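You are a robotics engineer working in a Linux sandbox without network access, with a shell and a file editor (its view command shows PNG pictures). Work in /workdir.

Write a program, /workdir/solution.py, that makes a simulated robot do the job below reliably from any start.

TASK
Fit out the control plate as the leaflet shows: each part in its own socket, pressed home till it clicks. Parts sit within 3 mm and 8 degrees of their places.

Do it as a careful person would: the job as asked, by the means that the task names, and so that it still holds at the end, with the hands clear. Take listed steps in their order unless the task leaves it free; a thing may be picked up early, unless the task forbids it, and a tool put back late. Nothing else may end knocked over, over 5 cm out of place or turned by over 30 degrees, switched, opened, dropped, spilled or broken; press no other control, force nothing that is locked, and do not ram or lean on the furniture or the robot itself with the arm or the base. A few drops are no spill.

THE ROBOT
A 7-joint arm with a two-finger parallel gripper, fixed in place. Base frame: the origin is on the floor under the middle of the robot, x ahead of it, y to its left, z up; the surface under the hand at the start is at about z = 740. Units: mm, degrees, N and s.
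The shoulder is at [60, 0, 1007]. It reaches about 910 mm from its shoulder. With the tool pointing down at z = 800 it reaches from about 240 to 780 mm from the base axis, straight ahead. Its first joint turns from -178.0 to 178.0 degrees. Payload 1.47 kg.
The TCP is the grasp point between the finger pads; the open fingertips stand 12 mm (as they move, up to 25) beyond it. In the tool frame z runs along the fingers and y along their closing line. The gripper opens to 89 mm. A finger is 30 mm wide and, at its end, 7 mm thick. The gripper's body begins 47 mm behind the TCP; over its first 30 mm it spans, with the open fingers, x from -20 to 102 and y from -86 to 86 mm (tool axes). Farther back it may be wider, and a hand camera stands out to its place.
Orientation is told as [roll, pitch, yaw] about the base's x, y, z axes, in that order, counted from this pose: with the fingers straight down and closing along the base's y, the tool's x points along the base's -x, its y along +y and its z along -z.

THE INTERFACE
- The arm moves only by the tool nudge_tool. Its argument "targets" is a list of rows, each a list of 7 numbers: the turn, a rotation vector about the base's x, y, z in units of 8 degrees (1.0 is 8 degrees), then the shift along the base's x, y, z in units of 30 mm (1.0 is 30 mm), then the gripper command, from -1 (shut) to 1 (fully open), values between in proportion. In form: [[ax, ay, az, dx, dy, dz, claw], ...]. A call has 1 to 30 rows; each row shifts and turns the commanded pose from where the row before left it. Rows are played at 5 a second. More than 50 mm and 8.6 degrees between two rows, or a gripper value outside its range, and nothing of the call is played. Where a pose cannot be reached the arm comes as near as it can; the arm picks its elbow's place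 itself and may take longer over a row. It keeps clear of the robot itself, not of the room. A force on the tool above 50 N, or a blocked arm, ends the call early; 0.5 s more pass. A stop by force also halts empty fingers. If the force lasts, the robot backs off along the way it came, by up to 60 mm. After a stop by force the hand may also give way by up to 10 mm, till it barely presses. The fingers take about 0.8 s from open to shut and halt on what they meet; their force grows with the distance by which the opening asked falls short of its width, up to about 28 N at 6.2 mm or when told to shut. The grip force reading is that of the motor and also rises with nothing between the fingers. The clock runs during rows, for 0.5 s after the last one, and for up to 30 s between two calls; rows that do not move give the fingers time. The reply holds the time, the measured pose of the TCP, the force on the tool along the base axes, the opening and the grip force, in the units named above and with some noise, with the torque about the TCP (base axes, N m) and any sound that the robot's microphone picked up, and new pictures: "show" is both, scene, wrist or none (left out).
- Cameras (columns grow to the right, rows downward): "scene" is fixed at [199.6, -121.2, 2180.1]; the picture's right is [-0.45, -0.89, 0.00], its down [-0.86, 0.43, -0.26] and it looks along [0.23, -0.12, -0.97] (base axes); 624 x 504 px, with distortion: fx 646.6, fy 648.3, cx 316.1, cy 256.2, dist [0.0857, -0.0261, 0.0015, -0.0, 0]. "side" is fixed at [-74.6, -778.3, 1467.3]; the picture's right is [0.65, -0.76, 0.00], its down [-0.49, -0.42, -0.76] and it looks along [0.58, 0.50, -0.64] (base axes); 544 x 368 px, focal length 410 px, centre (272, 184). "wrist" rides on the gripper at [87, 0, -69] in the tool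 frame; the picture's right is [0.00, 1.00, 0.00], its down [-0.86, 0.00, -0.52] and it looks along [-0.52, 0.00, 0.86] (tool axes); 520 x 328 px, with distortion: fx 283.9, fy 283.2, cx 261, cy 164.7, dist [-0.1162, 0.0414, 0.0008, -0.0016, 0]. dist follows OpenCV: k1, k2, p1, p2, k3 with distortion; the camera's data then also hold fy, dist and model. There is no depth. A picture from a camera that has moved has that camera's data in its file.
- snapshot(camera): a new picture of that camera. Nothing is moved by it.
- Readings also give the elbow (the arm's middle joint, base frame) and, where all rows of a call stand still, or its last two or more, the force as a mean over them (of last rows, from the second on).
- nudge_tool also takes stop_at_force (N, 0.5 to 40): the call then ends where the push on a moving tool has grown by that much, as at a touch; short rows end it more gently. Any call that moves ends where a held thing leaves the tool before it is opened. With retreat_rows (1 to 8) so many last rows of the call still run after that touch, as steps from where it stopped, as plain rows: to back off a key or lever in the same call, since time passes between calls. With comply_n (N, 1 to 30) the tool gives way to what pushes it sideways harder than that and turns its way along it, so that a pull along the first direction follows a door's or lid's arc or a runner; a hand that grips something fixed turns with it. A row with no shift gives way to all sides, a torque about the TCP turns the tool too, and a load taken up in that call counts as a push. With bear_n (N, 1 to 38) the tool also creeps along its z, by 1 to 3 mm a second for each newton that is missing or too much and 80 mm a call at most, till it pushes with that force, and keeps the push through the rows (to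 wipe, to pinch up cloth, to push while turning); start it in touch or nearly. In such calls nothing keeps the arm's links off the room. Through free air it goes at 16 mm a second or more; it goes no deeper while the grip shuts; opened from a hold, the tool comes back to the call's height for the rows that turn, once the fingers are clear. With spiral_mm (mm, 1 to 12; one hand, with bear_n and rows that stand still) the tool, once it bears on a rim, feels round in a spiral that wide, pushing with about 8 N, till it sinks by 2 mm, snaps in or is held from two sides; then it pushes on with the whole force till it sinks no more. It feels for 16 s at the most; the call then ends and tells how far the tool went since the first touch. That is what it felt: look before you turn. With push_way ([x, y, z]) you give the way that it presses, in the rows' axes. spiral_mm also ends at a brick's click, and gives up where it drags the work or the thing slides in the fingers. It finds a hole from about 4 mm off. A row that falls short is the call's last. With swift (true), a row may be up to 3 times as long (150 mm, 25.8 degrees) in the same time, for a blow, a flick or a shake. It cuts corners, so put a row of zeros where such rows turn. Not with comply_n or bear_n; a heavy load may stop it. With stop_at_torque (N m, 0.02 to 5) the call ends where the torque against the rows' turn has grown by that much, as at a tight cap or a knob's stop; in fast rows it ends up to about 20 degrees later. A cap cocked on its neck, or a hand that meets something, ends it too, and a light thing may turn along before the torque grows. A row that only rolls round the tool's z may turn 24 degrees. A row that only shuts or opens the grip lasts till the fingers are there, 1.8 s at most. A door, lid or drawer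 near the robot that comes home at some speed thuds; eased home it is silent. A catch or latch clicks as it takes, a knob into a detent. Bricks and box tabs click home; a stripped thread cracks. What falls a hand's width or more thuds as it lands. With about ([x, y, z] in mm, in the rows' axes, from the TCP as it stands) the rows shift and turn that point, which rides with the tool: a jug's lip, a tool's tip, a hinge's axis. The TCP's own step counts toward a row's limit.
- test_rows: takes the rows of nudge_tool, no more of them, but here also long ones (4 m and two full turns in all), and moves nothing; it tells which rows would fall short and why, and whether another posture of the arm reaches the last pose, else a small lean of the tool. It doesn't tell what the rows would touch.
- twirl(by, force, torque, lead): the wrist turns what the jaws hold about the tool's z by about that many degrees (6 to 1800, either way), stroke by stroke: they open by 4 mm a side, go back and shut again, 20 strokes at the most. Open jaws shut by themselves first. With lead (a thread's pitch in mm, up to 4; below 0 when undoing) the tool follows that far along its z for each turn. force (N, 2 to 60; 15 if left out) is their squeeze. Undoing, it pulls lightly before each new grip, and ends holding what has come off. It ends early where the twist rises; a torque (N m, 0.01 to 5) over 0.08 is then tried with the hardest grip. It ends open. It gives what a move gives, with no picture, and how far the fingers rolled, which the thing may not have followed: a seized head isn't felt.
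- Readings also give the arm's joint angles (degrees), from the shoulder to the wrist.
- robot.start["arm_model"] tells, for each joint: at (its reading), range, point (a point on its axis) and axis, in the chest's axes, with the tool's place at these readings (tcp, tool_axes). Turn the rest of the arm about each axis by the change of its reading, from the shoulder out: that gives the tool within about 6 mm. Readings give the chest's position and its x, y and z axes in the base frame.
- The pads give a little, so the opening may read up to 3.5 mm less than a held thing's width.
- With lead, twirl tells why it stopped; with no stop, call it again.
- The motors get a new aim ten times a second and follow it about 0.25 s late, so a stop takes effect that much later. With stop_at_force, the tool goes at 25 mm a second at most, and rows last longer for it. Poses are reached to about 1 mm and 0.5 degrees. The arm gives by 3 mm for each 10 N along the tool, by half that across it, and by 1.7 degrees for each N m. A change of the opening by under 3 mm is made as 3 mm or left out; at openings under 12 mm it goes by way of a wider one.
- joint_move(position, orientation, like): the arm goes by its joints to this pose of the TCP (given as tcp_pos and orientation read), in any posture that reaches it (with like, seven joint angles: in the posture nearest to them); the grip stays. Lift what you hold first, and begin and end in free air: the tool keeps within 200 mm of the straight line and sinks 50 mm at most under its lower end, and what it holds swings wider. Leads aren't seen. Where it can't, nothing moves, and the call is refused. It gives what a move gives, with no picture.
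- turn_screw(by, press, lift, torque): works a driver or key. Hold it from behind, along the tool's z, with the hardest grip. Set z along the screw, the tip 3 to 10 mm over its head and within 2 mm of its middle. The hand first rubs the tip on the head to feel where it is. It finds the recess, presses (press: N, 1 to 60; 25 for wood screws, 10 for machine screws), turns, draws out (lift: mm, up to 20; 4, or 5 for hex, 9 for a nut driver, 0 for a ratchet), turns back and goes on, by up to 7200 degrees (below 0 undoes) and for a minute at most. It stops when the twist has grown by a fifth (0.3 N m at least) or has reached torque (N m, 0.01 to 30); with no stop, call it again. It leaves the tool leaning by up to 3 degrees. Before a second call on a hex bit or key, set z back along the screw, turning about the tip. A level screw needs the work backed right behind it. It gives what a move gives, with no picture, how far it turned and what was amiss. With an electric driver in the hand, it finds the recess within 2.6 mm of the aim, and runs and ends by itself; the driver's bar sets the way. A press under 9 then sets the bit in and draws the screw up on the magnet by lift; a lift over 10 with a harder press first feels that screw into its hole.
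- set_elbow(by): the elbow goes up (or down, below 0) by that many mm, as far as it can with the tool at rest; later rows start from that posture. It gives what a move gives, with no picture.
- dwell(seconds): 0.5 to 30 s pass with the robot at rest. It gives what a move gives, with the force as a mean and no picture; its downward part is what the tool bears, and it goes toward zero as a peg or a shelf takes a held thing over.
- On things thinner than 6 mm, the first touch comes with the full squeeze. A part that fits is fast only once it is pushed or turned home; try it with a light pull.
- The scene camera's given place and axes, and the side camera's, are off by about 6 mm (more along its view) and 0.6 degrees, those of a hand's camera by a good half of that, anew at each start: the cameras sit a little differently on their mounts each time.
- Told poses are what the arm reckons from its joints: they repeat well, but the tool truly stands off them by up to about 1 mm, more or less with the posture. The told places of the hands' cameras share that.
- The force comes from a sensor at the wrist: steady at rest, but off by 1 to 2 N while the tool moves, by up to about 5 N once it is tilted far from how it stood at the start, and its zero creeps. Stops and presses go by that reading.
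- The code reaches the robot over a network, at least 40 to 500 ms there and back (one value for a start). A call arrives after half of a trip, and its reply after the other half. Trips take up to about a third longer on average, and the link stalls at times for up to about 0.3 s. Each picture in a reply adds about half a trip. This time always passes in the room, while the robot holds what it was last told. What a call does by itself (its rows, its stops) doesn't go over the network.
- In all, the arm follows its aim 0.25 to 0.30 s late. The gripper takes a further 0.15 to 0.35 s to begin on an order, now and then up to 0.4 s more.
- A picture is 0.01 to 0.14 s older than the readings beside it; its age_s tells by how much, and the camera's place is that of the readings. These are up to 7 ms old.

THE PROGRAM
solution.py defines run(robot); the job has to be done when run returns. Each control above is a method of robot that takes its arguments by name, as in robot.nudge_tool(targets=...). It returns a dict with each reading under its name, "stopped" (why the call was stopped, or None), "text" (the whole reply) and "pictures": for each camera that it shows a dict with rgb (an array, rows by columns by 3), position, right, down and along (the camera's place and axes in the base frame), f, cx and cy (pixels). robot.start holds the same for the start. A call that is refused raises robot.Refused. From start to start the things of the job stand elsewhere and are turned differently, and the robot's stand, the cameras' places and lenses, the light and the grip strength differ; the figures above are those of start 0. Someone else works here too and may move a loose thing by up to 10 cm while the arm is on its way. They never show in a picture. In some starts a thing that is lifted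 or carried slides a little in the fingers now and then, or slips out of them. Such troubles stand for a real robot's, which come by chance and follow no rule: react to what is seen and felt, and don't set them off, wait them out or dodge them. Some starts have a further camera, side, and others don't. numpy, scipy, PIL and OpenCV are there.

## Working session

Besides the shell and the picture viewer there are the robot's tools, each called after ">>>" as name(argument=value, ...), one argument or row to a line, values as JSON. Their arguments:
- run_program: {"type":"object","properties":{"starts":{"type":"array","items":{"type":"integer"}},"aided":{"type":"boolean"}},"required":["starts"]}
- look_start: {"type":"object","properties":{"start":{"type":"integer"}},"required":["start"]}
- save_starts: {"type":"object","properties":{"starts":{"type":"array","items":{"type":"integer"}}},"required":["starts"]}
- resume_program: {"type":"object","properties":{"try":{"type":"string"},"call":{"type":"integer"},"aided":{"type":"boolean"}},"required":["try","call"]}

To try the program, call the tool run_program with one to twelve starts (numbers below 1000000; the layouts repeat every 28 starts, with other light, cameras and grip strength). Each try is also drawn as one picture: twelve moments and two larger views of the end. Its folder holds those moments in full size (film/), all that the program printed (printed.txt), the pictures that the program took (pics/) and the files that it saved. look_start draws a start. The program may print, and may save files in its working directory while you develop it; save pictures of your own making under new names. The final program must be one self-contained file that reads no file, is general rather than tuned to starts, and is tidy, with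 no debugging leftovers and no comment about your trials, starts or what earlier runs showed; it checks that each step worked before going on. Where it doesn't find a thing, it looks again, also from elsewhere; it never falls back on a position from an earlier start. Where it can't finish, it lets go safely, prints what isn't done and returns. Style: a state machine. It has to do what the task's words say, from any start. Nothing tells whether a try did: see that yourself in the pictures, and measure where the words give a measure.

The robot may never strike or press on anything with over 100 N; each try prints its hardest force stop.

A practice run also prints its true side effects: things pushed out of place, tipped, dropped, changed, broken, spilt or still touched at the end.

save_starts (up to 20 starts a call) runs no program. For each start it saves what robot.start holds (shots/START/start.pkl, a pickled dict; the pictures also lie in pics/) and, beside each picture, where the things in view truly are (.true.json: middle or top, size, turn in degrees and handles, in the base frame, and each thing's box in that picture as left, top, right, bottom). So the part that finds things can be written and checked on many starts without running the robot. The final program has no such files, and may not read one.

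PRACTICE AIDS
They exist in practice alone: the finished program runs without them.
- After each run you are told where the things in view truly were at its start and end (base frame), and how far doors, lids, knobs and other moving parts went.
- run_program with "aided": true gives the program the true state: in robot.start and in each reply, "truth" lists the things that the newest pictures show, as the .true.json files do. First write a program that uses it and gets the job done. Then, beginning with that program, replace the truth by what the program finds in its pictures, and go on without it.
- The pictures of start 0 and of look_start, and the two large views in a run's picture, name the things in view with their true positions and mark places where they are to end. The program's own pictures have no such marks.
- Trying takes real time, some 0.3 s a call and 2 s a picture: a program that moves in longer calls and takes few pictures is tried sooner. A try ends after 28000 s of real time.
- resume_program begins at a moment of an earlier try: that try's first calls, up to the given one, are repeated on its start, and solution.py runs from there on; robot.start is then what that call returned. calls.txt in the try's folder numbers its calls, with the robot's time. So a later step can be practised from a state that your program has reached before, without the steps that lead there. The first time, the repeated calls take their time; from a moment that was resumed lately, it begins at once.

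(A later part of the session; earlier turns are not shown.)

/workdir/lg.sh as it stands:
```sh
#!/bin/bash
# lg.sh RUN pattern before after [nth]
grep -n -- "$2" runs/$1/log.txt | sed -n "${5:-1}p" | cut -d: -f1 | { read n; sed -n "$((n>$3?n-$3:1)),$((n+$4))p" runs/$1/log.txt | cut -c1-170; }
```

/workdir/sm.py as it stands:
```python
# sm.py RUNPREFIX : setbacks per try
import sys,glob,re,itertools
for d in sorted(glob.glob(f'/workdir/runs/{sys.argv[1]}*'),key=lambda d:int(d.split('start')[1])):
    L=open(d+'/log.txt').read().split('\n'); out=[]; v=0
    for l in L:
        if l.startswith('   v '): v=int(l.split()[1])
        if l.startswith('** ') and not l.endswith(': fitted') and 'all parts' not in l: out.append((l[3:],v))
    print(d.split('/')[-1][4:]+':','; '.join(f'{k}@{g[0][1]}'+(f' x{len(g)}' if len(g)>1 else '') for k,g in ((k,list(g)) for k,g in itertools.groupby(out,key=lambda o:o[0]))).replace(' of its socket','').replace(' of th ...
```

>>> run_program(
  starts=[96,97,98,99,100,101,102,103,104,105,106,107],
  aided=true,
)

```text
start 96: the program ran to its end; ended at 1370 s after 751 calls; force stops 0; side effects: none; picture: runs/022_start96/film.png
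truly, at the start (base frame, mm): control plate middle [445.0, -216.0, 762.0], turned 90.0 degrees; control box middle [652.0, -71.0, 767.0], turned 176.0 degrees; orange relay middle [655.0, -485.0, 751.0], turned -13.0 degrees; blue relay middle [589.0, -317.0, 751.0], turned 88.0 degrees; yellow relay middle [430.0, -527.0, 751.0], turned -94.0 degrees; flame card middle [498.0, 70.0, 770.0], turned -70.0 degrees; green terminal plug middle [638.0, 154.0, 748.0], turned 77.0 degrees; brown terminal plug middle [562.0, -4.0, 748.0], turned 113.0 degrees; white terminal plug middle [725.0, -18.0, 748.0], turned 69.0 degrees; ceramic fuse middle [519.0, -534.0, 747.0], turned -158.0 degrees; ceramic fuse middle [651.0, -150.0, 747.0], turned -17.0 degrees; fuse cover middle [639.0, -593.0, 753.0], turned 47.0 degrees; red lamp lens middle [329.0, -396.0, 749.0], turned -102.0 degrees; green lamp lens middle [569.0, -246.0, 749.0], turned -43.0 degrees; timer knob middle [577.0, -105.0, 749.0], turned 52.0 degrees; fuse cradle middle [560.0, -445.0, 744.0], turned -90.0 degrees
truly, at the end (base frame, mm): control plate middle [445.0, -216.0, 762.0], turned 90.0 degrees; control box middle [400.0, -274.0, 780.0], turned 90.0 degrees; orange relay middle [399.0, -178.0, 777.0], turned 90.0 degrees; blue relay middle [399.0, -137.0, 777.0], turned 90.0 degrees; yellow relay middle [398.0, -96.0, 777.0], turned 90.0 degrees; flame card middle [400.0, -217.0, 779.0], turned 90.0 degrees; green terminal plug middle [496.0, -324.0, 767.0], turned 90.0 degrees; brown terminal plug middle [496.0, -274.0, 767.0], turned 91.0 degrees; white terminal plug middle [495.0, -236.0, 767.0], turned 91.0 degrees; ceramic fuse middle [506.0, -177.0, 769.0], turned 90.0 degrees; ceramic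 fuse middle [481.0, -177.0, 769.0], turned -90.0 degrees; fuse cover middle [493.0, -176.0, 769.0], turned -90.0 degrees; red lamp lens middle [473.0, -121.0, 768.0], turned -128.0 degrees; green lamp lens middle [511.0, -121.0, 768.0], turned -106.0 degrees; timer knob middle [491.0, -90.0, 769.0], turned 90.0 degrees; plug block middle [486.0, 101.0, 746.0], turned -70.0 degrees
all parts are fitted

start 97: the program ran to its end; ended at 1340 s after 710 calls; force stops 0; side effects: none; picture: runs/022_start97/film.png
truly, at the start (base frame, mm): control plate middle [560.0, -29.0, 762.0], turned -92.0 degrees; control box middle [727.0, 210.0, 767.0], turned -46.0 degrees; orange relay middle [496.0, -278.0, 751.0], turned -48.0 degrees; blue relay middle [713.0, -163.0, 751.0], turned -112.0 degrees; yellow relay middle [685.0, -303.0, 751.0], turned -172.0 degrees; flame card middle [585.0, 242.0, 770.0], turned -90.0 degrees; green terminal plug middle [612.0, 188.0, 748.0], turned 158.0 degrees; brown terminal plug middle [415.0, 157.0, 748.0], turned 32.0 degrees; white terminal plug middle [383.0, 261.0, 748.0], turned -83.0 degrees; ceramic fuse middle [480.0, -341.0, 747.0], turned 151.0 degrees; ceramic fuse middle [403.0, -131.0, 747.0], turned 41.0 degrees; fuse cover middle [565.0, -383.0, 753.0], turned -48.0 degrees; red lamp lens middle [413.0, -429.0, 749.0], turned 100.0 degrees; green lamp lens middle [632.0, 413.0, 749.0], turned 152.0 degrees; timer knob middle [713.0, 307.0, 749.0], turned 74.0 degrees; fuse cradle middle [610.0, -245.0, 744.0], turned -90.0 degrees
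truly, at the end (base frame, mm): control plate middle [560.0, -29.0, 762.0], turned -92.0 degrees; control box middle [608.0, 28.0, 781.0], turned -92.0 degrees; orange relay middle [605.0, -68.0, 777.0], turned -92.0 degrees; blue relay middle [604.0, -109.0, 777.0], turned -92.0 degrees; yellow relay middle [603.0, -150.0, 777.0], turned -92.0 degrees; flame card middle [607.0, -29.0, 779.0], turned -92.0 degrees; green terminal plug middle [513.0, 80.0, 767.0], turned -91.0 degrees; brown terminal plug middle [512.0, 31.0, 767.0], turned -91.0 degrees; white terminal plug middle [511.0, -7.0, 767.0], turned -92.0 degrees; ceramic fuse middle [524.0, -67.0, 769.0], turned 88.0 degrees; ceramic fuse middle [499.0, -66.0, 769.0], turned -92.0 degrees; fuse cover middle [511.0, -66.0, 769.0], turned -92.0 degrees; red lamp lens middle [530.0, -122.0, 768.0], turned 46.0 degrees; green lamp lens middle [492.0, -121.0, 768.0], turned 10.0 degrees; timer knob middle [510.0, -152.0, 769.0], turned -92.0 degrees; fuse cradle middle [610.0, -245.0, 744.0], turned -90.0 degrees
all parts are fitted

start 98: the program ran to its end; ended at 1456 s after 814 calls; force stops 0; side effects: none; picture: runs/022_start98/film.png
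truly, at the start (base frame, mm): control plate middle [530.0, 7.0, 762.0], turned -90.0 degrees; control box middle [675.0, 204.0, 767.0], turned 173.0 degrees; orange relay middle [372.0, -35.0, 751.0], turned 147.0 degrees; blue relay middle [626.0, -320.0, 751.0], turned -160.0 degrees; yellow relay middle [678.0, 9.0, 751.0], turned -88.0 degrees; flame card middle [535.0, 275.0, 770.0], turned -83.0 degrees; green terminal plug middle [398.0, 414.0, 748.0], turned -23.0 degrees; brown terminal plug middle [588.0, 193.0, 748.0], turned 158.0 degrees; white terminal plug middle [489.0, 426.0, 748.0], turned -174.0 degrees; ceramic fuse middle [672.0, -214.0, 747.0], turned -157.0 degrees; ceramic fuse middle [451.0, -440.0, 747.0], turned -102.0 degrees; fuse cover middle [339.0, -174.0, 753.0], turned -87.0 degrees; red lamp lens middle [705.0, -154.0, 749.0], turned 164.0 degrees; green lamp lens middle [742.0, 335.0, 749.0], turned -139.0 degrees; timer knob middle [697.0, 97.0, 749.0], turned -119.0 degrees; fuse cradle middle [560.0, -195.0, 744.0], turned -90.0 degrees
truly, at the end (base frame, mm): control plate middle [530.0, 7.0, 762.0], turned -90.0 degrees; control box middle [577.0, 65.0, 781.0], turned -90.0 degrees; orange relay middle [576.0, -31.0, 777.0], turned -90.0 degrees; blue relay middle [576.0, -72.0, 777.0], turned -90.0 degrees; yellow relay middle [576.0, -113.0, 777.0], turned -90.0 degrees; flame card middle [577.0, 8.0, 779.0], turned -90.0 degrees; green terminal plug middle [481.0, 116.0, 767.0], turned -90.0 degrees; brown terminal plug middle [481.0, 66.0, 767.0], turned -90.0 degrees; white terminal plug middle [481.0, 27.0, 767.0], turned -90.0 degrees; ceramic fuse middle [495.0, -32.0, 769.0], turned 90.0 degrees; ceramic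 fuse middle [470.0, -32.0, 769.0], turned -90.0 degrees; fuse cover middle [482.0, -32.0, 769.0], turned -90.0 degrees; red lamp lens middle [502.0, -87.0, 768.0], turned 120.0 degrees; green lamp lens middle [464.0, -87.0, 768.0], turned 128.0 degrees; timer knob middle [483.0, -118.0, 769.0], turned -89.0 degrees; fuse cradle middle [560.0, -195.0, 744.0], turned -90.0 degrees
all parts are fitted

start 99: the program ran to its end; ended at 1466 s after 772 calls; force stops 0; side effects: none; picture: runs/022_start99/film.png
truly, at the start (base frame, mm): control plate middle [590.0, -190.0, 762.0], turned -90.0 degrees; control box middle [489.0, 125.0, 767.0], turned 118.0 degrees; orange relay middle [729.0, -321.0, 751.0], turned 26.0 degrees; blue relay middle [429.0, -343.0, 751.0], turned 152.0 degrees; yellow relay middle [717.0, -214.0, 751.0], turned -107.0 degrees; flame card middle [659.0, 32.0, 770.0], turned -83.0 degrees; green terminal plug middle [616.0, 207.0, 748.0], turned 54.0 degrees; brown terminal plug middle [732.0, 207.0, 748.0], turned -159.0 degrees; white terminal plug middle [476.0, -275.0, 748.0], turned 101.0 degrees; ceramic fuse middle [421.0, -192.0, 747.0], turned -137.0 degrees; ceramic fuse middle [412.0, -637.0, 747.0], turned -62.0 degrees; fuse cover middle [711.0, -526.0, 753.0], turned 25.0 degrees; red lamp lens middle [515.0, -393.0, 749.0], turned 11.0 degrees; green lamp lens middle [539.0, -18.0, 749.0], turned 64.0 degrees; timer knob middle [685.0, 153.0, 749.0], turned -51.0 degrees; plug block middle [655.0, 65.0, 746.0], turned -83.0 degrees
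truly, at the end (base frame, mm): control plate middle [590.0, -190.0, 762.0], turned -90.0 degrees; control box middle [636.0, -132.0, 781.0], turned -90.0 degrees; orange relay middle [636.0, -228.0, 777.0], turned -90.0 degrees; blue relay middle [636.0, -269.0, 777.0], turned -90.0 degrees; yellow relay middle [636.0, -310.0, 777.0], turned -90.0 degrees; flame card middle [636.0, -189.0, 779.0], turned -90.0 degrees; green terminal plug middle [540.0, -82.0, 767.0], turned -90.0 degrees; brown terminal plug middle [540.0, -132.0, 767.0], turned -90.0 degrees; white terminal plug middle [540.0, -170.0, 767.0], turned -90.0 degrees; ceramic fuse middle [554.0, -228.0, 769.0], turned 90.0 degrees; ceramic fuse middle [529.0, -229.0, 769.0], turned -90.0 degrees; fuse cover middle [542.0, -229.0, 769.0], turned 90.0 degrees; red lamp lens middle [562.0, -284.0, 768.0], turned -43.0 degrees; green lamp lens middle [524.0, -284.0, 768.0], turned 32.0 degrees; timer knob middle [543.0, -315.0, 769.0], turned -91.0 degrees; plug block middle [655.0, 65.0, 746.0], turned -83.0 degrees
all parts are fitted

start 100: the program ran to its end; ended at 1338 s after 767 calls; force stops 0; side effects: none; picture: runs/022_start100/film.png
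truly, at the start (base frame, mm): control plate middle [590.0, -90.0, 762.0], turned -90.0 degrees; control box middle [542.0, 119.0, 767.0], turned 44.0 degrees; orange relay middle [513.0, -446.0, 751.0], turned 171.0 degrees; blue relay middle [452.0, -43.0, 751.0], turned -49.0 degrees; yellow relay middle [667.0, -511.0, 751.0], turned 64.0 degrees; flame card middle [602.0, 205.0, 770.0], turned -84.0 degrees; green terminal plug middle [419.0, 311.0, 748.0], turned 82.0 degrees; brown terminal plug middle [445.0, 169.0, 748.0], turned -81.0 degrees; white terminal plug middle [355.0, 162.0, 748.0], turned -59.0 degrees; ceramic fuse middle [624.0, -277.0, 747.0], turned 4.0 degrees; ceramic fuse middle [451.0, -311.0, 747.0], turned 109.0 degrees; fuse cover middle [691.0, -374.0, 753.0], turned 111.0 degrees; red lamp lens middle [709.0, -170.0, 749.0], turned 176.0 degrees; green lamp lens middle [428.0, 90.0, 749.0], turned 150.0 degrees; timer knob middle [658.0, 327.0, 749.0], turned 86.0 degrees; plug block middle [598.0, 238.0, 746.0], turned -84.0 degrees
truly, at the end (base frame, mm): control plate middle [590.0, -90.0, 762.0], turned -90.0 degrees; control box middle [636.0, -32.0, 781.0], turned -90.0 degrees; orange relay middle [636.0, -128.0, 777.0], turned -90.0 degrees; blue relay middle [636.0, -169.0, 777.0], turned -90.0 degrees; yellow relay middle [636.0, -210.0, 777.0], turned -90.0 degrees; flame card middle [637.0, -89.0, 779.0], turned -90.0 degrees; green terminal plug middle [540.0, 18.0, 767.0], turned -90.0 degrees; brown terminal plug middle [540.0, -32.0, 767.0], turned -90.0 degrees; white terminal plug middle [540.0, -70.0, 767.0], turned -90.0 degrees; ceramic fuse middle [530.0, -129.0, 769.0], turned -90.0 degrees; ceramic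 fuse middle [555.0, -130.0, 769.0], turned 90.0 degrees; fuse cover middle [542.0, -129.0, 769.0], turned 90.0 degrees; red lamp lens middle [562.0, -184.0, 768.0], turned 87.0 degrees; green lamp lens middle [524.0, -184.0, 768.0], turned 55.0 degrees; timer knob middle [543.0, -215.0, 769.0], turned -88.0 degrees; plug block middle [598.0, 238.0, 746.0], turned -84.0 degrees
all parts are fitted

start 101: the program ran to its end; ended at 1141 s after 671 calls; force stops 0; side effects: none; picture: runs/022_start101/film.png
truly, at the start (base frame, mm): control plate middle [540.0, -240.0, 762.0], turned -90.0 degrees; control box middle [669.0, 118.0, 767.0], turned -77.0 degrees; orange relay middle [675.0, -415.0, 751.0], turned -168.0 degrees; blue relay middle [470.0, -596.0, 751.0], turned 145.0 degrees; yellow relay middle [667.0, -269.0, 751.0], turned 26.0 degrees; flame card middle [548.0, -50.0, 770.0], turned -86.0 degrees; green terminal plug middle [345.0, -156.0, 748.0], turned -87.0 degrees; brown terminal plug middle [374.0, 184.0, 748.0], turned 9.0 degrees; white terminal plug middle [457.0, 110.0, 748.0], turned 65.0 degrees; ceramic fuse middle [401.0, -272.0, 747.0], turned 149.0 degrees; ceramic fuse middle [435.0, -423.0, 747.0], turned -120.0 degrees; fuse cover middle [380.0, -344.0, 753.0], turned -85.0 degrees; red lamp lens middle [487.0, -437.0, 749.0], turned 96.0 degrees; green lamp lens middle [408.0, -109.0, 749.0], turned -32.0 degrees; timer knob middle [651.0, 17.0, 749.0], turned -94.0 degrees; plug block middle [546.0, -17.0, 746.0], turned -86.0 degrees
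truly, at the end (base frame, mm): control plate middle [540.0, -240.0, 762.0], turned -90.0 degrees; control box middle [586.0, -182.0, 781.0], turned -90.0 degrees; orange relay middle [586.0, -278.0, 777.0], turned -90.0 degrees; blue relay middle [586.0, -319.0, 777.0], turned -90.0 degrees; yellow relay middle [586.0, -360.0, 777.0], turned -90.0 degrees; flame card middle [587.0, -239.0, 779.0], turned -90.0 degrees; green terminal plug middle [490.0, -132.0, 767.0], turned -90.0 degrees; brown terminal plug middle [490.0, -183.0, 767.0], turned -90.0 degrees; white terminal plug middle [490.0, -221.0, 767.0], turned -90.0 degrees; ceramic fuse middle [480.0, -280.0, 770.0], turned 90.0 degrees; ceramic fuse middle [505.0, -280.0, 769.0], turned -90.0 degrees; fuse cover middle [492.0, -279.0, 769.0], turned -90.0 degrees; red lamp lens middle [512.0, -334.0, 768.0], turned 40.0 degrees; green lamp lens middle [474.0, -334.0, 768.0], turned -109.0 degrees; timer knob middle [493.0, -365.0, 769.0], turned -90.0 degrees; plug block middle [546.0, -17.0, 746.0], turned -86.0 degrees
all parts are fitted

start 102: the program ran to its end; ended at 1139 s after 698 calls; force stops 0; side effects: none; picture: runs/022_start102/film.png
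truly, at the start (base frame, mm): control plate middle [547.0, -159.0, 762.0], turned -90.0 degrees; control box middle [306.0, -33.0, 767.0], turned 57.0 degrees; orange relay middle [656.0, -528.0, 751.0], turned -68.0 degrees; blue relay middle [307.0, -563.0, 751.0], turned -156.0 degrees; yellow relay middle [367.0, -213.0, 751.0], turned -56.0 degrees; flame card middle [541.0, 85.0, 770.0], turned -91.0 degrees; green terminal plug middle [353.0, 115.0, 748.0], turned 15.0 degrees; brown terminal plug middle [653.0, 210.0, 748.0], turned 161.0 degrees; white terminal plug middle [425.0, -254.0, 748.0], turned 25.0 degrees; ceramic fuse middle [579.0, -462.0, 747.0], turned 163.0 degrees; ceramic fuse middle [506.0, -603.0, 747.0], turned 32.0 degrees; fuse cover middle [399.0, -418.0, 753.0], turned -18.0 degrees; red lamp lens middle [509.0, -528.0, 749.0], turned 174.0 degrees; green lamp lens middle [633.0, 34.0, 749.0], turned 103.0 degrees; timer knob middle [666.0, 77.0, 749.0], turned 172.0 degrees
truly, at the end (base frame, mm): control plate middle [547.0, -159.0, 762.0], turned -90.0 degrees; control box middle [593.0, -101.0, 781.0], turned -90.0 degrees; orange relay middle [593.0, -197.0, 777.0], turned -90.0 degrees; blue relay middle [592.0, -238.0, 777.0], turned -90.0 degrees; yellow relay middle [592.0, -279.0, 777.0], turned -90.0 degrees; flame card middle [593.0, -158.0, 779.0], turned -90.0 degrees; green terminal plug middle [497.0, -51.0, 767.0], turned -90.0 degrees; brown terminal plug middle [497.0, -101.0, 767.0], turned -90.0 degrees; white terminal plug middle [497.0, -140.0, 767.0], turned -90.0 degrees; ceramic fuse middle [511.0, -198.0, 769.0], turned 90.0 degrees; ceramic fuse middle [486.0, -199.0, 769.0], turned 90.0 degrees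; fuse cover middle [499.0, -198.0, 769.0], turned -90.0 degrees; red lamp lens middle [518.0, -253.0, 768.0], turned 133.0 degrees; green lamp lens middle [480.0, -253.0, 768.0], turned 2.0 degrees; timer knob middle [499.0, -284.0, 769.0], turned -87.0 degrees; plug block middle [541.0, 118.0, 746.0], turned -91.0 degrees
all parts are fitted

start 103: the program ran to its end; ended at 1253 s after 798 calls; force stops 0; side effects: none; picture: runs/022_start103/film.png
truly, at the start (base frame, mm): control plate middle [610.0, -85.0, 762.0], turned -94.0 degrees; control box middle [422.0, -50.0, 767.0], turned -18.0 degrees; orange relay middle [415.0, -278.0, 751.0], turned 71.0 degrees; blue relay middle [488.0, -314.0, 751.0], turned -5.0 degrees; yellow relay middle [752.0, -267.0, 751.0], turned -30.0 degrees; flame card middle [594.0, 125.0, 770.0], turned -90.0 degrees; green terminal plug middle [684.0, 269.0, 748.0], turned -62.0 degrees; brown terminal plug middle [384.0, 38.0, 748.0], turned -112.0 degrees; white terminal plug middle [427.0, 190.0, 748.0], turned 148.0 degrees; ceramic fuse middle [469.0, -493.0, 747.0], turned -21.0 degrees; ceramic fuse middle [713.0, -454.0, 747.0], turned -109.0 degrees; fuse cover middle [636.0, -564.0, 753.0], turned -123.0 degrees; red lamp lens middle [329.0, -340.0, 749.0], turned 89.0 degrees; green lamp lens middle [504.0, 256.0, 749.0], turned 16.0 degrees; timer knob middle [757.0, -174.0, 749.0], turned -176.0 degrees; plug block middle [594.0, 158.0, 746.0], turned -90.0 degrees
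truly, at the end (base frame, mm): control plate middle [610.0, -85.0, 762.0], turned -94.0 degrees; control box middle [660.0, -30.0, 781.0], turned -94.0 degrees; orange relay middle [653.0, -126.0, 777.0], turned -94.0 degrees; blue relay middle [650.0, -167.0, 777.0], turned -94.0 degrees; yellow relay middle [647.0, -208.0, 777.0], turned -94.0 degrees; flame card middle [656.0, -87.0, 779.0], turned -94.0 degrees; green terminal plug middle [568.0, 26.0, 767.0], turned -94.0 degrees; brown terminal plug middle [564.0, -23.0, 767.0], turned -94.0 degrees; white terminal plug middle [561.0, -62.0, 767.0], turned -94.0 degrees; ceramic fuse middle [572.0, -122.0, 769.0], turned -94.0 degrees; ceramic fuse middle [547.0, -120.0, 769.0], turned -94.0 degrees; fuse cover middle [559.0, -120.0, 769.0], turned -94.0 degrees; red lamp lens middle [575.0, -177.0, 768.0], turned 35.0 degrees; green lamp lens middle [537.0, -174.0, 768.0], turned -118.0 degrees; timer knob middle [554.0, -206.0, 769.0], turned -94.0 degrees; plug block middle [594.0, 158.0, 746.0], turned -90.0 degrees
all parts are fitted

start 104: the program ran to its end; ended at 1066 s after 645 calls; force stops 0; side effects: none; picture: runs/022_start104/film.png
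truly, at the start (base frame, mm): control plate middle [585.0, 13.0, 762.0], turned 96.0 degrees; control box middle [525.0, 214.0, 767.0], turned 84.0 degrees; orange relay middle [343.0, -368.0, 751.0], turned 179.0 degrees; blue relay middle [369.0, -308.0, 751.0], turned -86.0 degrees; yellow relay middle [361.0, -238.0, 751.0], turned -140.0 degrees; flame card middle [417.0, 301.0, 770.0], turned -89.0 degrees; green terminal plug middle [659.0, 246.0, 748.0], turned -46.0 degrees; brown terminal plug middle [375.0, 98.0, 748.0], turned 30.0 degrees; white terminal plug middle [412.0, 425.0, 748.0], turned 117.0 degrees; ceramic fuse middle [554.0, -287.0, 747.0], turned -122.0 degrees; ceramic fuse middle [435.0, -244.0, 747.0], turned -51.0 degrees; fuse cover middle [544.0, -422.0, 753.0], turned 52.0 degrees; red lamp lens middle [641.0, -332.0, 749.0], turned 135.0 degrees; green lamp lens middle [411.0, 30.0, 749.0], turned -127.0 degrees; timer knob middle [406.0, 239.0, 749.0], turned -102.0 degrees; fuse cradle middle [560.0, -195.0, 744.0], turned -90.0 degrees
truly, at the end (base frame, mm): control plate middle [584.0, 13.0, 762.0], turned 97.0 degrees; control box middle [545.0, -50.0, 781.0], turned 97.0 degrees; orange relay middle [534.0, 45.0, 777.0], turned 97.0 degrees; blue relay middle [530.0, 86.0, 777.0], turned 97.0 degrees; yellow relay middle [525.0, 127.0, 777.0], turned 97.0 degrees; flame card middle [539.0, 7.0, 779.0], turned 97.0 degrees; green terminal plug middle [647.0, -89.0, 767.0], turned 97.0 degrees; brown terminal plug middle [641.0, -39.0, 767.0], turned 97.0 degrees; white terminal plug middle [636.0, -2.0, 767.0], turned 97.0 degrees; ceramic fuse middle [640.0, 59.0, 769.0], turned 97.0 degrees; ceramic fuse middle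 [615.0, 55.0, 769.0], turned -83.0 degrees; fuse cover middle [628.0, 57.0, 769.0], turned 97.0 degrees; red lamp lens middle [601.0, 109.0, 768.0], turned -87.0 degrees; green lamp lens middle [639.0, 114.0, 768.0], turned -37.0 degrees; timer knob middle [617.0, 142.0, 769.0], turned 97.0 degrees; fuse cradle middle [560.0, -195.0, 744.0], turned -90.0 degrees
all parts are fitted

start 105: the program ran to its end; ended at 1330 s after 707 calls; force stops 0; side effects: none; picture: runs/022_start105/film.png
truly, at the start (base frame, mm): control plate middle [536.0, 13.0, 762.0], turned -90.0 degrees; control box middle [712.0, 207.0, 767.0], turned 18.0 degrees; orange relay middle [492.0, -310.0, 751.0], turned 110.0 degrees; blue relay middle [414.0, -385.0, 751.0], turned 100.0 degrees; yellow relay middle [468.0, -232.0, 751.0], turned -177.0 degrees; flame card middle [533.0, 239.0, 770.0], turned -104.0 degrees; green terminal plug middle [673.0, 318.0, 748.0], turned -111.0 degrees; brown terminal plug middle [672.0, 127.0, 748.0], turned 151.0 degrees; white terminal plug middle [656.0, 448.0, 748.0], turned 23.0 degrees; ceramic fuse middle [616.0, -268.0, 747.0], turned 40.0 degrees; ceramic fuse middle [402.0, 9.0, 747.0], turned -45.0 degrees; fuse cover middle [697.0, 32.0, 753.0], turned 87.0 degrees; red lamp lens middle [698.0, -263.0, 749.0], turned 5.0 degrees; green lamp lens middle [334.0, 263.0, 749.0], turned 29.0 degrees; timer knob middle [336.0, 36.0, 749.0], turned -41.0 degrees; fuse cradle middle [560.0, -195.0, 744.0], turned -90.0 degrees
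truly, at the end (base frame, mm): control plate middle [536.0, 13.0, 762.0], turned -91.0 degrees; control box middle [582.0, 71.0, 781.0], turned -91.0 degrees; orange relay middle [581.0, -25.0, 777.0], turned -91.0 degrees; blue relay middle [581.0, -66.0, 777.0], turned -91.0 degrees; yellow relay middle [581.0, -107.0, 777.0], turned -91.0 degrees; flame card middle [582.0, 14.0, 779.0], turned -91.0 degrees; green terminal plug middle [487.0, 122.0, 767.0], turned -91.0 degrees; brown terminal plug middle [486.0, 72.0, 767.0], turned -90.0 degrees; white terminal plug middle [486.0, 34.0, 767.0], turned -90.0 degrees; ceramic fuse middle [475.0, -25.0, 769.0], turned -91.0 degrees; ceramic fuse middle [500.0, -26.0, 769.0], turned -91.0 degrees; fuse cover middle [487.0, -25.0, 769.0], turned -91.0 degrees; red lamp lens middle [507.0, -80.0, 768.0], turned -63.0 degrees; green lamp lens middle [469.0, -80.0, 768.0], turned -102.0 degrees; timer knob middle [488.0, -111.0, 769.0], turned -89.0 degrees; fuse cradle middle [560.0, -195.0, 744.0], turned -90.0 degrees
all parts are fitted

start 106: the program ran to its end; ended at 1118 s after 698 calls; force stops 0; side effects: none; picture: runs/022_start106/film.png
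truly, at the start (base frame, mm): control plate middle [561.0, -39.0, 762.0], turned -90.0 degrees; control box middle [304.0, 252.0, 767.0], turned 157.0 degrees; orange relay middle [296.0, -398.0, 751.0], turned -51.0 degrees; blue relay middle [452.0, -215.0, 751.0], turned 10.0 degrees; yellow relay middle [388.0, -295.0, 751.0], turned -28.0 degrees; flame card middle [552.0, 187.0, 770.0], turned -72.0 degrees; green terminal plug middle [690.0, 97.0, 748.0], turned 135.0 degrees; brown terminal plug middle [664.0, 215.0, 748.0], turned 119.0 degrees; white terminal plug middle [353.0, 127.0, 748.0], turned -120.0 degrees; ceramic fuse middle [392.0, -117.0, 747.0], turned -177.0 degrees; ceramic fuse middle [414.0, -39.0, 747.0], turned 36.0 degrees; fuse cover middle [353.0, -501.0, 753.0], turned -78.0 degrees; red lamp lens middle [465.0, -525.0, 749.0], turned -111.0 degrees; green lamp lens middle [411.0, 202.0, 749.0], turned 94.0 degrees; timer knob middle [458.0, 377.0, 749.0], turned -58.0 degrees; fuse cradle middle [560.0, -295.0, 744.0], turned -90.0 degrees
truly, at the end (base frame, mm): control plate middle [561.0, -39.0, 762.0], turned -90.0 degrees; control box middle [607.0, 19.0, 781.0], turned -90.0 degrees; orange relay middle [607.0, -77.0, 777.0], turned -90.0 degrees; blue relay middle [607.0, -118.0, 777.0], turned -90.0 degrees; yellow relay middle [607.0, -159.0, 777.0], turned -90.0 degrees; flame card middle [608.0, -38.0, 779.0], turned -90.0 degrees; green terminal plug middle [511.0, 70.0, 767.0], turned -90.0 degrees; brown terminal plug middle [511.0, 20.0, 767.0], turned -90.0 degrees; white terminal plug middle [511.0, -18.0, 767.0], turned -90.0 degrees; ceramic fuse middle [501.0, -78.0, 769.0], turned 90.0 degrees; ceramic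 fuse middle [526.0, -78.0, 769.0], turned -90.0 degrees; fuse cover middle [513.0, -77.0, 769.0], turned -90.0 degrees; red lamp lens middle [533.0, -132.0, 768.0], turned -144.0 degrees; green lamp lens middle [495.0, -132.0, 768.0], turned -26.0 degrees; timer knob middle [514.0, -163.0, 769.0], turned -91.0 degrees; plug block middle [542.0, 218.0, 746.0], turned -72.0 degrees
all parts are fitted

start 107: the program ran to its end; ended at 1185 s after 662 calls; force stops 0; side effects: none; picture: runs/022_start107/film.png
truly, at the start (base frame, mm): control plate middle [534.0, -198.0, 762.0], turned -87.0 degrees; control box middle [684.0, -14.0, 767.0], turned 81.0 degrees; orange relay middle [690.0, -505.0, 751.0], turned 134.0 degrees; blue relay middle [352.0, -278.0, 751.0], turned -12.0 degrees; yellow relay middle [674.0, -244.0, 751.0], turned -104.0 degrees; flame card middle [534.0, 80.0, 770.0], turned -92.0 degrees; green terminal plug middle [440.0, 219.0, 748.0], turned 76.0 degrees; brown terminal plug middle [389.0, -121.0, 748.0], turned 166.0 degrees; white terminal plug middle [732.0, 62.0, 748.0], turned -99.0 degrees; ceramic fuse middle [296.0, -501.0, 747.0], turned 45.0 degrees; ceramic fuse middle [312.0, -357.0, 747.0], turned -36.0 degrees; fuse cover middle [509.0, -512.0, 753.0], turned 57.0 degrees; red lamp lens middle [404.0, -593.0, 749.0], turned 13.0 degrees; green lamp lens middle [492.0, -6.0, 749.0], turned 174.0 degrees; timer knob middle [327.0, -3.0, 749.0], turned 30.0 degrees; plug block middle [535.0, 113.0, 746.0], turned -92.0 degrees
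truly, at the end (base frame, mm): control plate middle [534.0, -198.0, 762.0], turned -87.0 degrees; control box middle [577.0, -138.0, 781.0], turned -87.0 degrees; orange relay middle [582.0, -234.0, 777.0], turned -87.0 degrees; blue relay middle [583.0, -274.0, 777.0], turned -87.0 degrees; yellow relay middle [585.0, -315.0, 777.0], turned -87.0 degrees; flame card middle [580.0, -195.0, 779.0], turned -87.0 degrees; green terminal plug middle [479.0, -93.0, 767.0], turned -87.0 degrees; brown terminal plug middle [481.0, -142.0, 767.0], turned -87.0 degrees; white terminal plug middle [483.0, -180.0, 767.0], turned -88.0 degrees; ceramic fuse middle [475.0, -240.0, 769.0], turned 93.0 degrees; ceramic fuse middle [500.0, -238.0, 769.0], turned -87.0 degrees; fuse cover middle [488.0, -239.0, 769.0], turned 93.0 degrees; red lamp lens middle [510.0, -293.0, 768.0], turned -1.0 degrees; green lamp lens middle [472.0, -295.0, 768.0], turned 90.0 degrees; timer knob middle [493.0, -325.0, 769.0], turned -86.0 degrees; plug block middle [535.0, 113.0, 746.0], turned -92.0 degrees
all parts are fitted
```

```bash
cd /workdir; python3 sm.py 022; grep -c "hop by rows" runs/022*/log.txt; grep -h -E "elbow|HOP OFF" runs/022*/log.txt | head -20; grep -h "refused" runs/022*/log.txt | cut -c1-90 | sort | uniq -c | sort -rn | head; ls runs/022_start96 | grep -v pkl
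```

```text
start96: control box: has moved@16; fuse 1: slipped out@67; fuse cover: has moved@80 | presses 0
start97:  | presses 0
start98: yellow relay: slipped out@39 x2; brown plug: slipped out@69 | presses 0
start99: fuse 1: stayed on the rim@68; fuse 2: stayed on the rim@75 | presses 0
start100: orange relay: not gripped as meant@25 | presses 1
start101:  | presses 0
start102: blue relay: slid@32 | presses 1
start103: blue relay: not gripped as meant@31; brown plug: not reached@55 | presses 0
start104:  | presses 0
start105: blue relay: slipped out@33; fuse 2: stayed on the rim@73 | presses 0
start106:  | presses 0
start107:  | presses 0
runs/022_start100/log.txt:5
runs/022_start101/log.txt:0
runs/022_start102/log.txt:1
runs/022_start103/log.txt:3
runs/022_start104/log.txt:0
runs/022_start105/log.txt:2
runs/022_start106/log.txt:0
runs/022_start107/log.txt:3
runs/022_start96/log.txt:0
runs/022_start97/log.txt:4
runs/022_start98/log.txt:2
runs/022_start99/log.txt:0
   HOP OFF [-16.65 -1.43 1.7 108.95 -0.05 55.98 -72. ] [ 5.6 -1.5 -20. 108.9 -1.1 55.9 -71.2]
   HOP OFF [-49.56 7.17 0. 157.22 7.86 -17.13 -77.97] [-75.6 9. 31. 155.7 28.3 -18.3 -96.1]
   elbow [-75.6 9. 31. 155.7 28.3 -18.3 -96.1] [-49.56 7.17 0. 157.22 7.86 -17.13 -77.97]
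   elbow [-75.5 8.9 30.9 155.8 28.4 -18.3 -96.1] [-49.56 7.17 0. 157.22 7.86 -17.13 -77.97]
   elbow [-75.5 9. 30.9 155.8 28.4 -18.3 -96.1] [-49.56 7.17 0. 157.22 7.86 -17.13 -77.97]
   elbow [-75.5 9. 30.9 155.8 28.4 -18.3 -96.1] [-49.56 7.17 0. 157.22 7.86 -17.13 -77.97]
   HOP OFF [-58.94 17.16 0. 156.44 -32.43 -38.95 -40.53] [-101.7 23.3 49.4 159. -6.1 -34.6 -70.1]
   elbow [-101.7 23.3 49.4 159. -6.1 -34.6 -70.1] [-58.94 17.16 0. 156.44 -32.43 -38.95 -40.53]
   elbow [-94.2 20.6 40.1 158.6 -13.2 -35.1 -62.5] [-58.94 17.16 0. 156.44 -32.43 -38.95 -40.53]
   elbow [-94.3 20.7 40.2 158.6 -13.2 -35.1 -62.5] [-58.94 17.16 0. 156.44 -32.43 -38.95 -40.53]
   elbow [-94.3 20.7 40.2 158.6 -13.2 -35.1 -62.5] [-58.94 17.16 0. 156.44 -32.43 -38.95 -40.53]
   HOP OFF [-68.32 27.15 -0. 155.66 -72.72 -60.76 -3.1 ] [-134.1 49.8 57.9 162.2 -63.5 -22.2 -31.6]
   elbow [-136.5 46.8 61.4 162.4 -66.7 -21.8 -25.6] [-68.49 23.32 -0. 156.62 -73.95 -59.82 -0.34]
   elbow [-93.9 25.3 23.9 157.4 -75.4 -50.4 -4. ] [-68.49 23.32 -0. 156.62 -73.95 -59.82 -0.34]
   elbow [-94. 25.3 24. 157.4 -75.4 -50.3 -4. ] [-68.49 23.32 -0. 156.62 -73.95 -59.82 -0.34]
   elbow [-94. 25.3 24. 157.4 -75.4 -50.3 -4. ] [-68.49 23.32 -0. 156.62 -73.95 -59.82 -0.34]
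   HOP OFF [-58.15 1.12 -0. 163.28 -64.6 -35.59 2.59] [-87.3 1.3 29. 163.1 -65.3 -35. 2.9]
   HOP OFF [-27.4 0.77 -0. 143.76 -0.06 35.44 57.4 ] [ 3.9 1. -31.3 143.7 1.2 35.5 56.3]
   HOP OFF [-28.95 9.58 0. 153.66 32.1 -16.59 -40.76] [-54. 11.8 29.2 150.4 53.1 -19.3 -61.2]
   elbow [-54. 11.8 29.2 150.4 53.1 -19.3 -61.2] [-28.95 9.58 0. 153.66 32.1 -16.59 -40.76]
     10    refused it found no way there; nothing moved
calls.txt
film
film.png
log.txt
pics
printed.txt
solution.py
trace.txt
```

```bash
cd /workdir && grep -l "HOP OFF" runs/022*/log.txt; ./lg.sh 022_start103 "not reached" 40 14 | cut -c1-200
```

```text
runs/022_start100/log.txt
runs/022_start101/log.txt
runs/022_start105/log.txt
runs/022_start106/log.txt
runs/022_start107/log.txt
runs/022_start97/log.txt
runs/022_start98/log.txt
   found [-0.68 0.1 -0.12] 0.13 up [ 0. 1. -0.] 0.73 0.89 rival -1.62 key 
525 #329 GRASP green plug
   grip [-0.08 -0.02 0.77] 50.7 27.6 [-0.1 0.5 -0.2]
535 #335 CARRY green plug
   route (25, 9, [[-351, 39], [-432, -146]])
   v 51 held
   held [ 0.08 -0.06 0.04 0.11 -0.05 0.04] 0.72 0.82
548 #346 SET_DOWN green plug
   set [-0.25 -0.48 0.38] [-0.1 0.6 -0.1]
557 #351 PLAN green plug
   move [510. 370. 740.] 0 36.0 16.0 28.0 fit
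557 #351 APPROACH green plug
   v 52 approach
   found [ 0.03 -0.54 -0.07] 0.13 up [-0. -0. 1.] 0.74 0.88 rival -1.62 key 
568 #360 GRASP green plug
   grip [ 0.14 -0.47 0.83] 16.1 27.8 [ 0.5 0.5 -0.7]
578 #366 CARRY green plug
   route (40, 4, [[-447, -129], [-447, -130], [-185, -130], [-108, -50]])
   v 53 held
   held [-0.64 0.16 -0.05 -0.02 -0.13 -0.11] 0.74 0.79
   plate [ 0.46 -0.57 0.22] 0.22 0.52
587 #372 INSERT green plug
   ready [-0.05 -0.28 10.26] aim [-0.3 -0.02 0. ]
   ~ 598.3 snap  [567.9 26.4 791.9]
   pushed [ 0.05 -0.08 0.16] [-4. 0.4 15.1] 1
605 #383 CHECK green plug
   v 54 check
   seen 0.76 0.4 0.74 0.88 True
** green plug: fitted
608 #385 CHOOSE green plug
608 #385 FIND brown plug
   v 55 find
   found [-0.09 0.87 0.09] 1.18 up [0. 1. 0.] 0.68 0.91 rival -0.29 key 
615 #390 PLAN brown plug
   move [397. 33. 748.] 60 50.0 30.0 50.0 (-30, array([450., 55.]))
615 #390 APPROACH brown plug
   refused it found no way there; nothing moved
   hop by rows False [ 47.5 -15.8 1.3 174.7 86.9 -34.4 -22.1] [ 54.22 2.86 0. 175.17 79.09 -49.46 -1.51]
   refused it found no way there; nothing moved
   hop by rows False [ 49.1 2.9 5. 175.1 79.1 -49.7 -1.8] [ 59.57 21.3 0. 175.45 72.05 -63.97 18.4 ]
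** brown plug: not reached
624 #396 FIND brown plug
   v 56 find
   found [-0.24 -0. 0.06] 0.36 up [0. 1. 0.] 0.67 0.91 rival -0.29 key 
630 #401 PLAN brown plug
   move [397. 33. 748.] 0 50.0 30.0 50.0 (0, array([460., 65.]))
630 #401 APPROACH brown plug
   v 57 approach
   found [ 0.54 -0.55 0.05] 0.04 up [0. 1. 0.] 0.82 0.92 rival -1.74 key 
636 #404 GRASP brown plug
   grip [ 0.12 -0.01 0.44] 29.9 27.6 [ 0. 0.4 -0.4]
645 #409 CARRY brown plug
   route (25, 2, [[-110, -238], [-128, -172]])
   v 58 held
   held [-0.2 0.37 0.03 0.07 0.04 -0.01] 0.65 0.7
```

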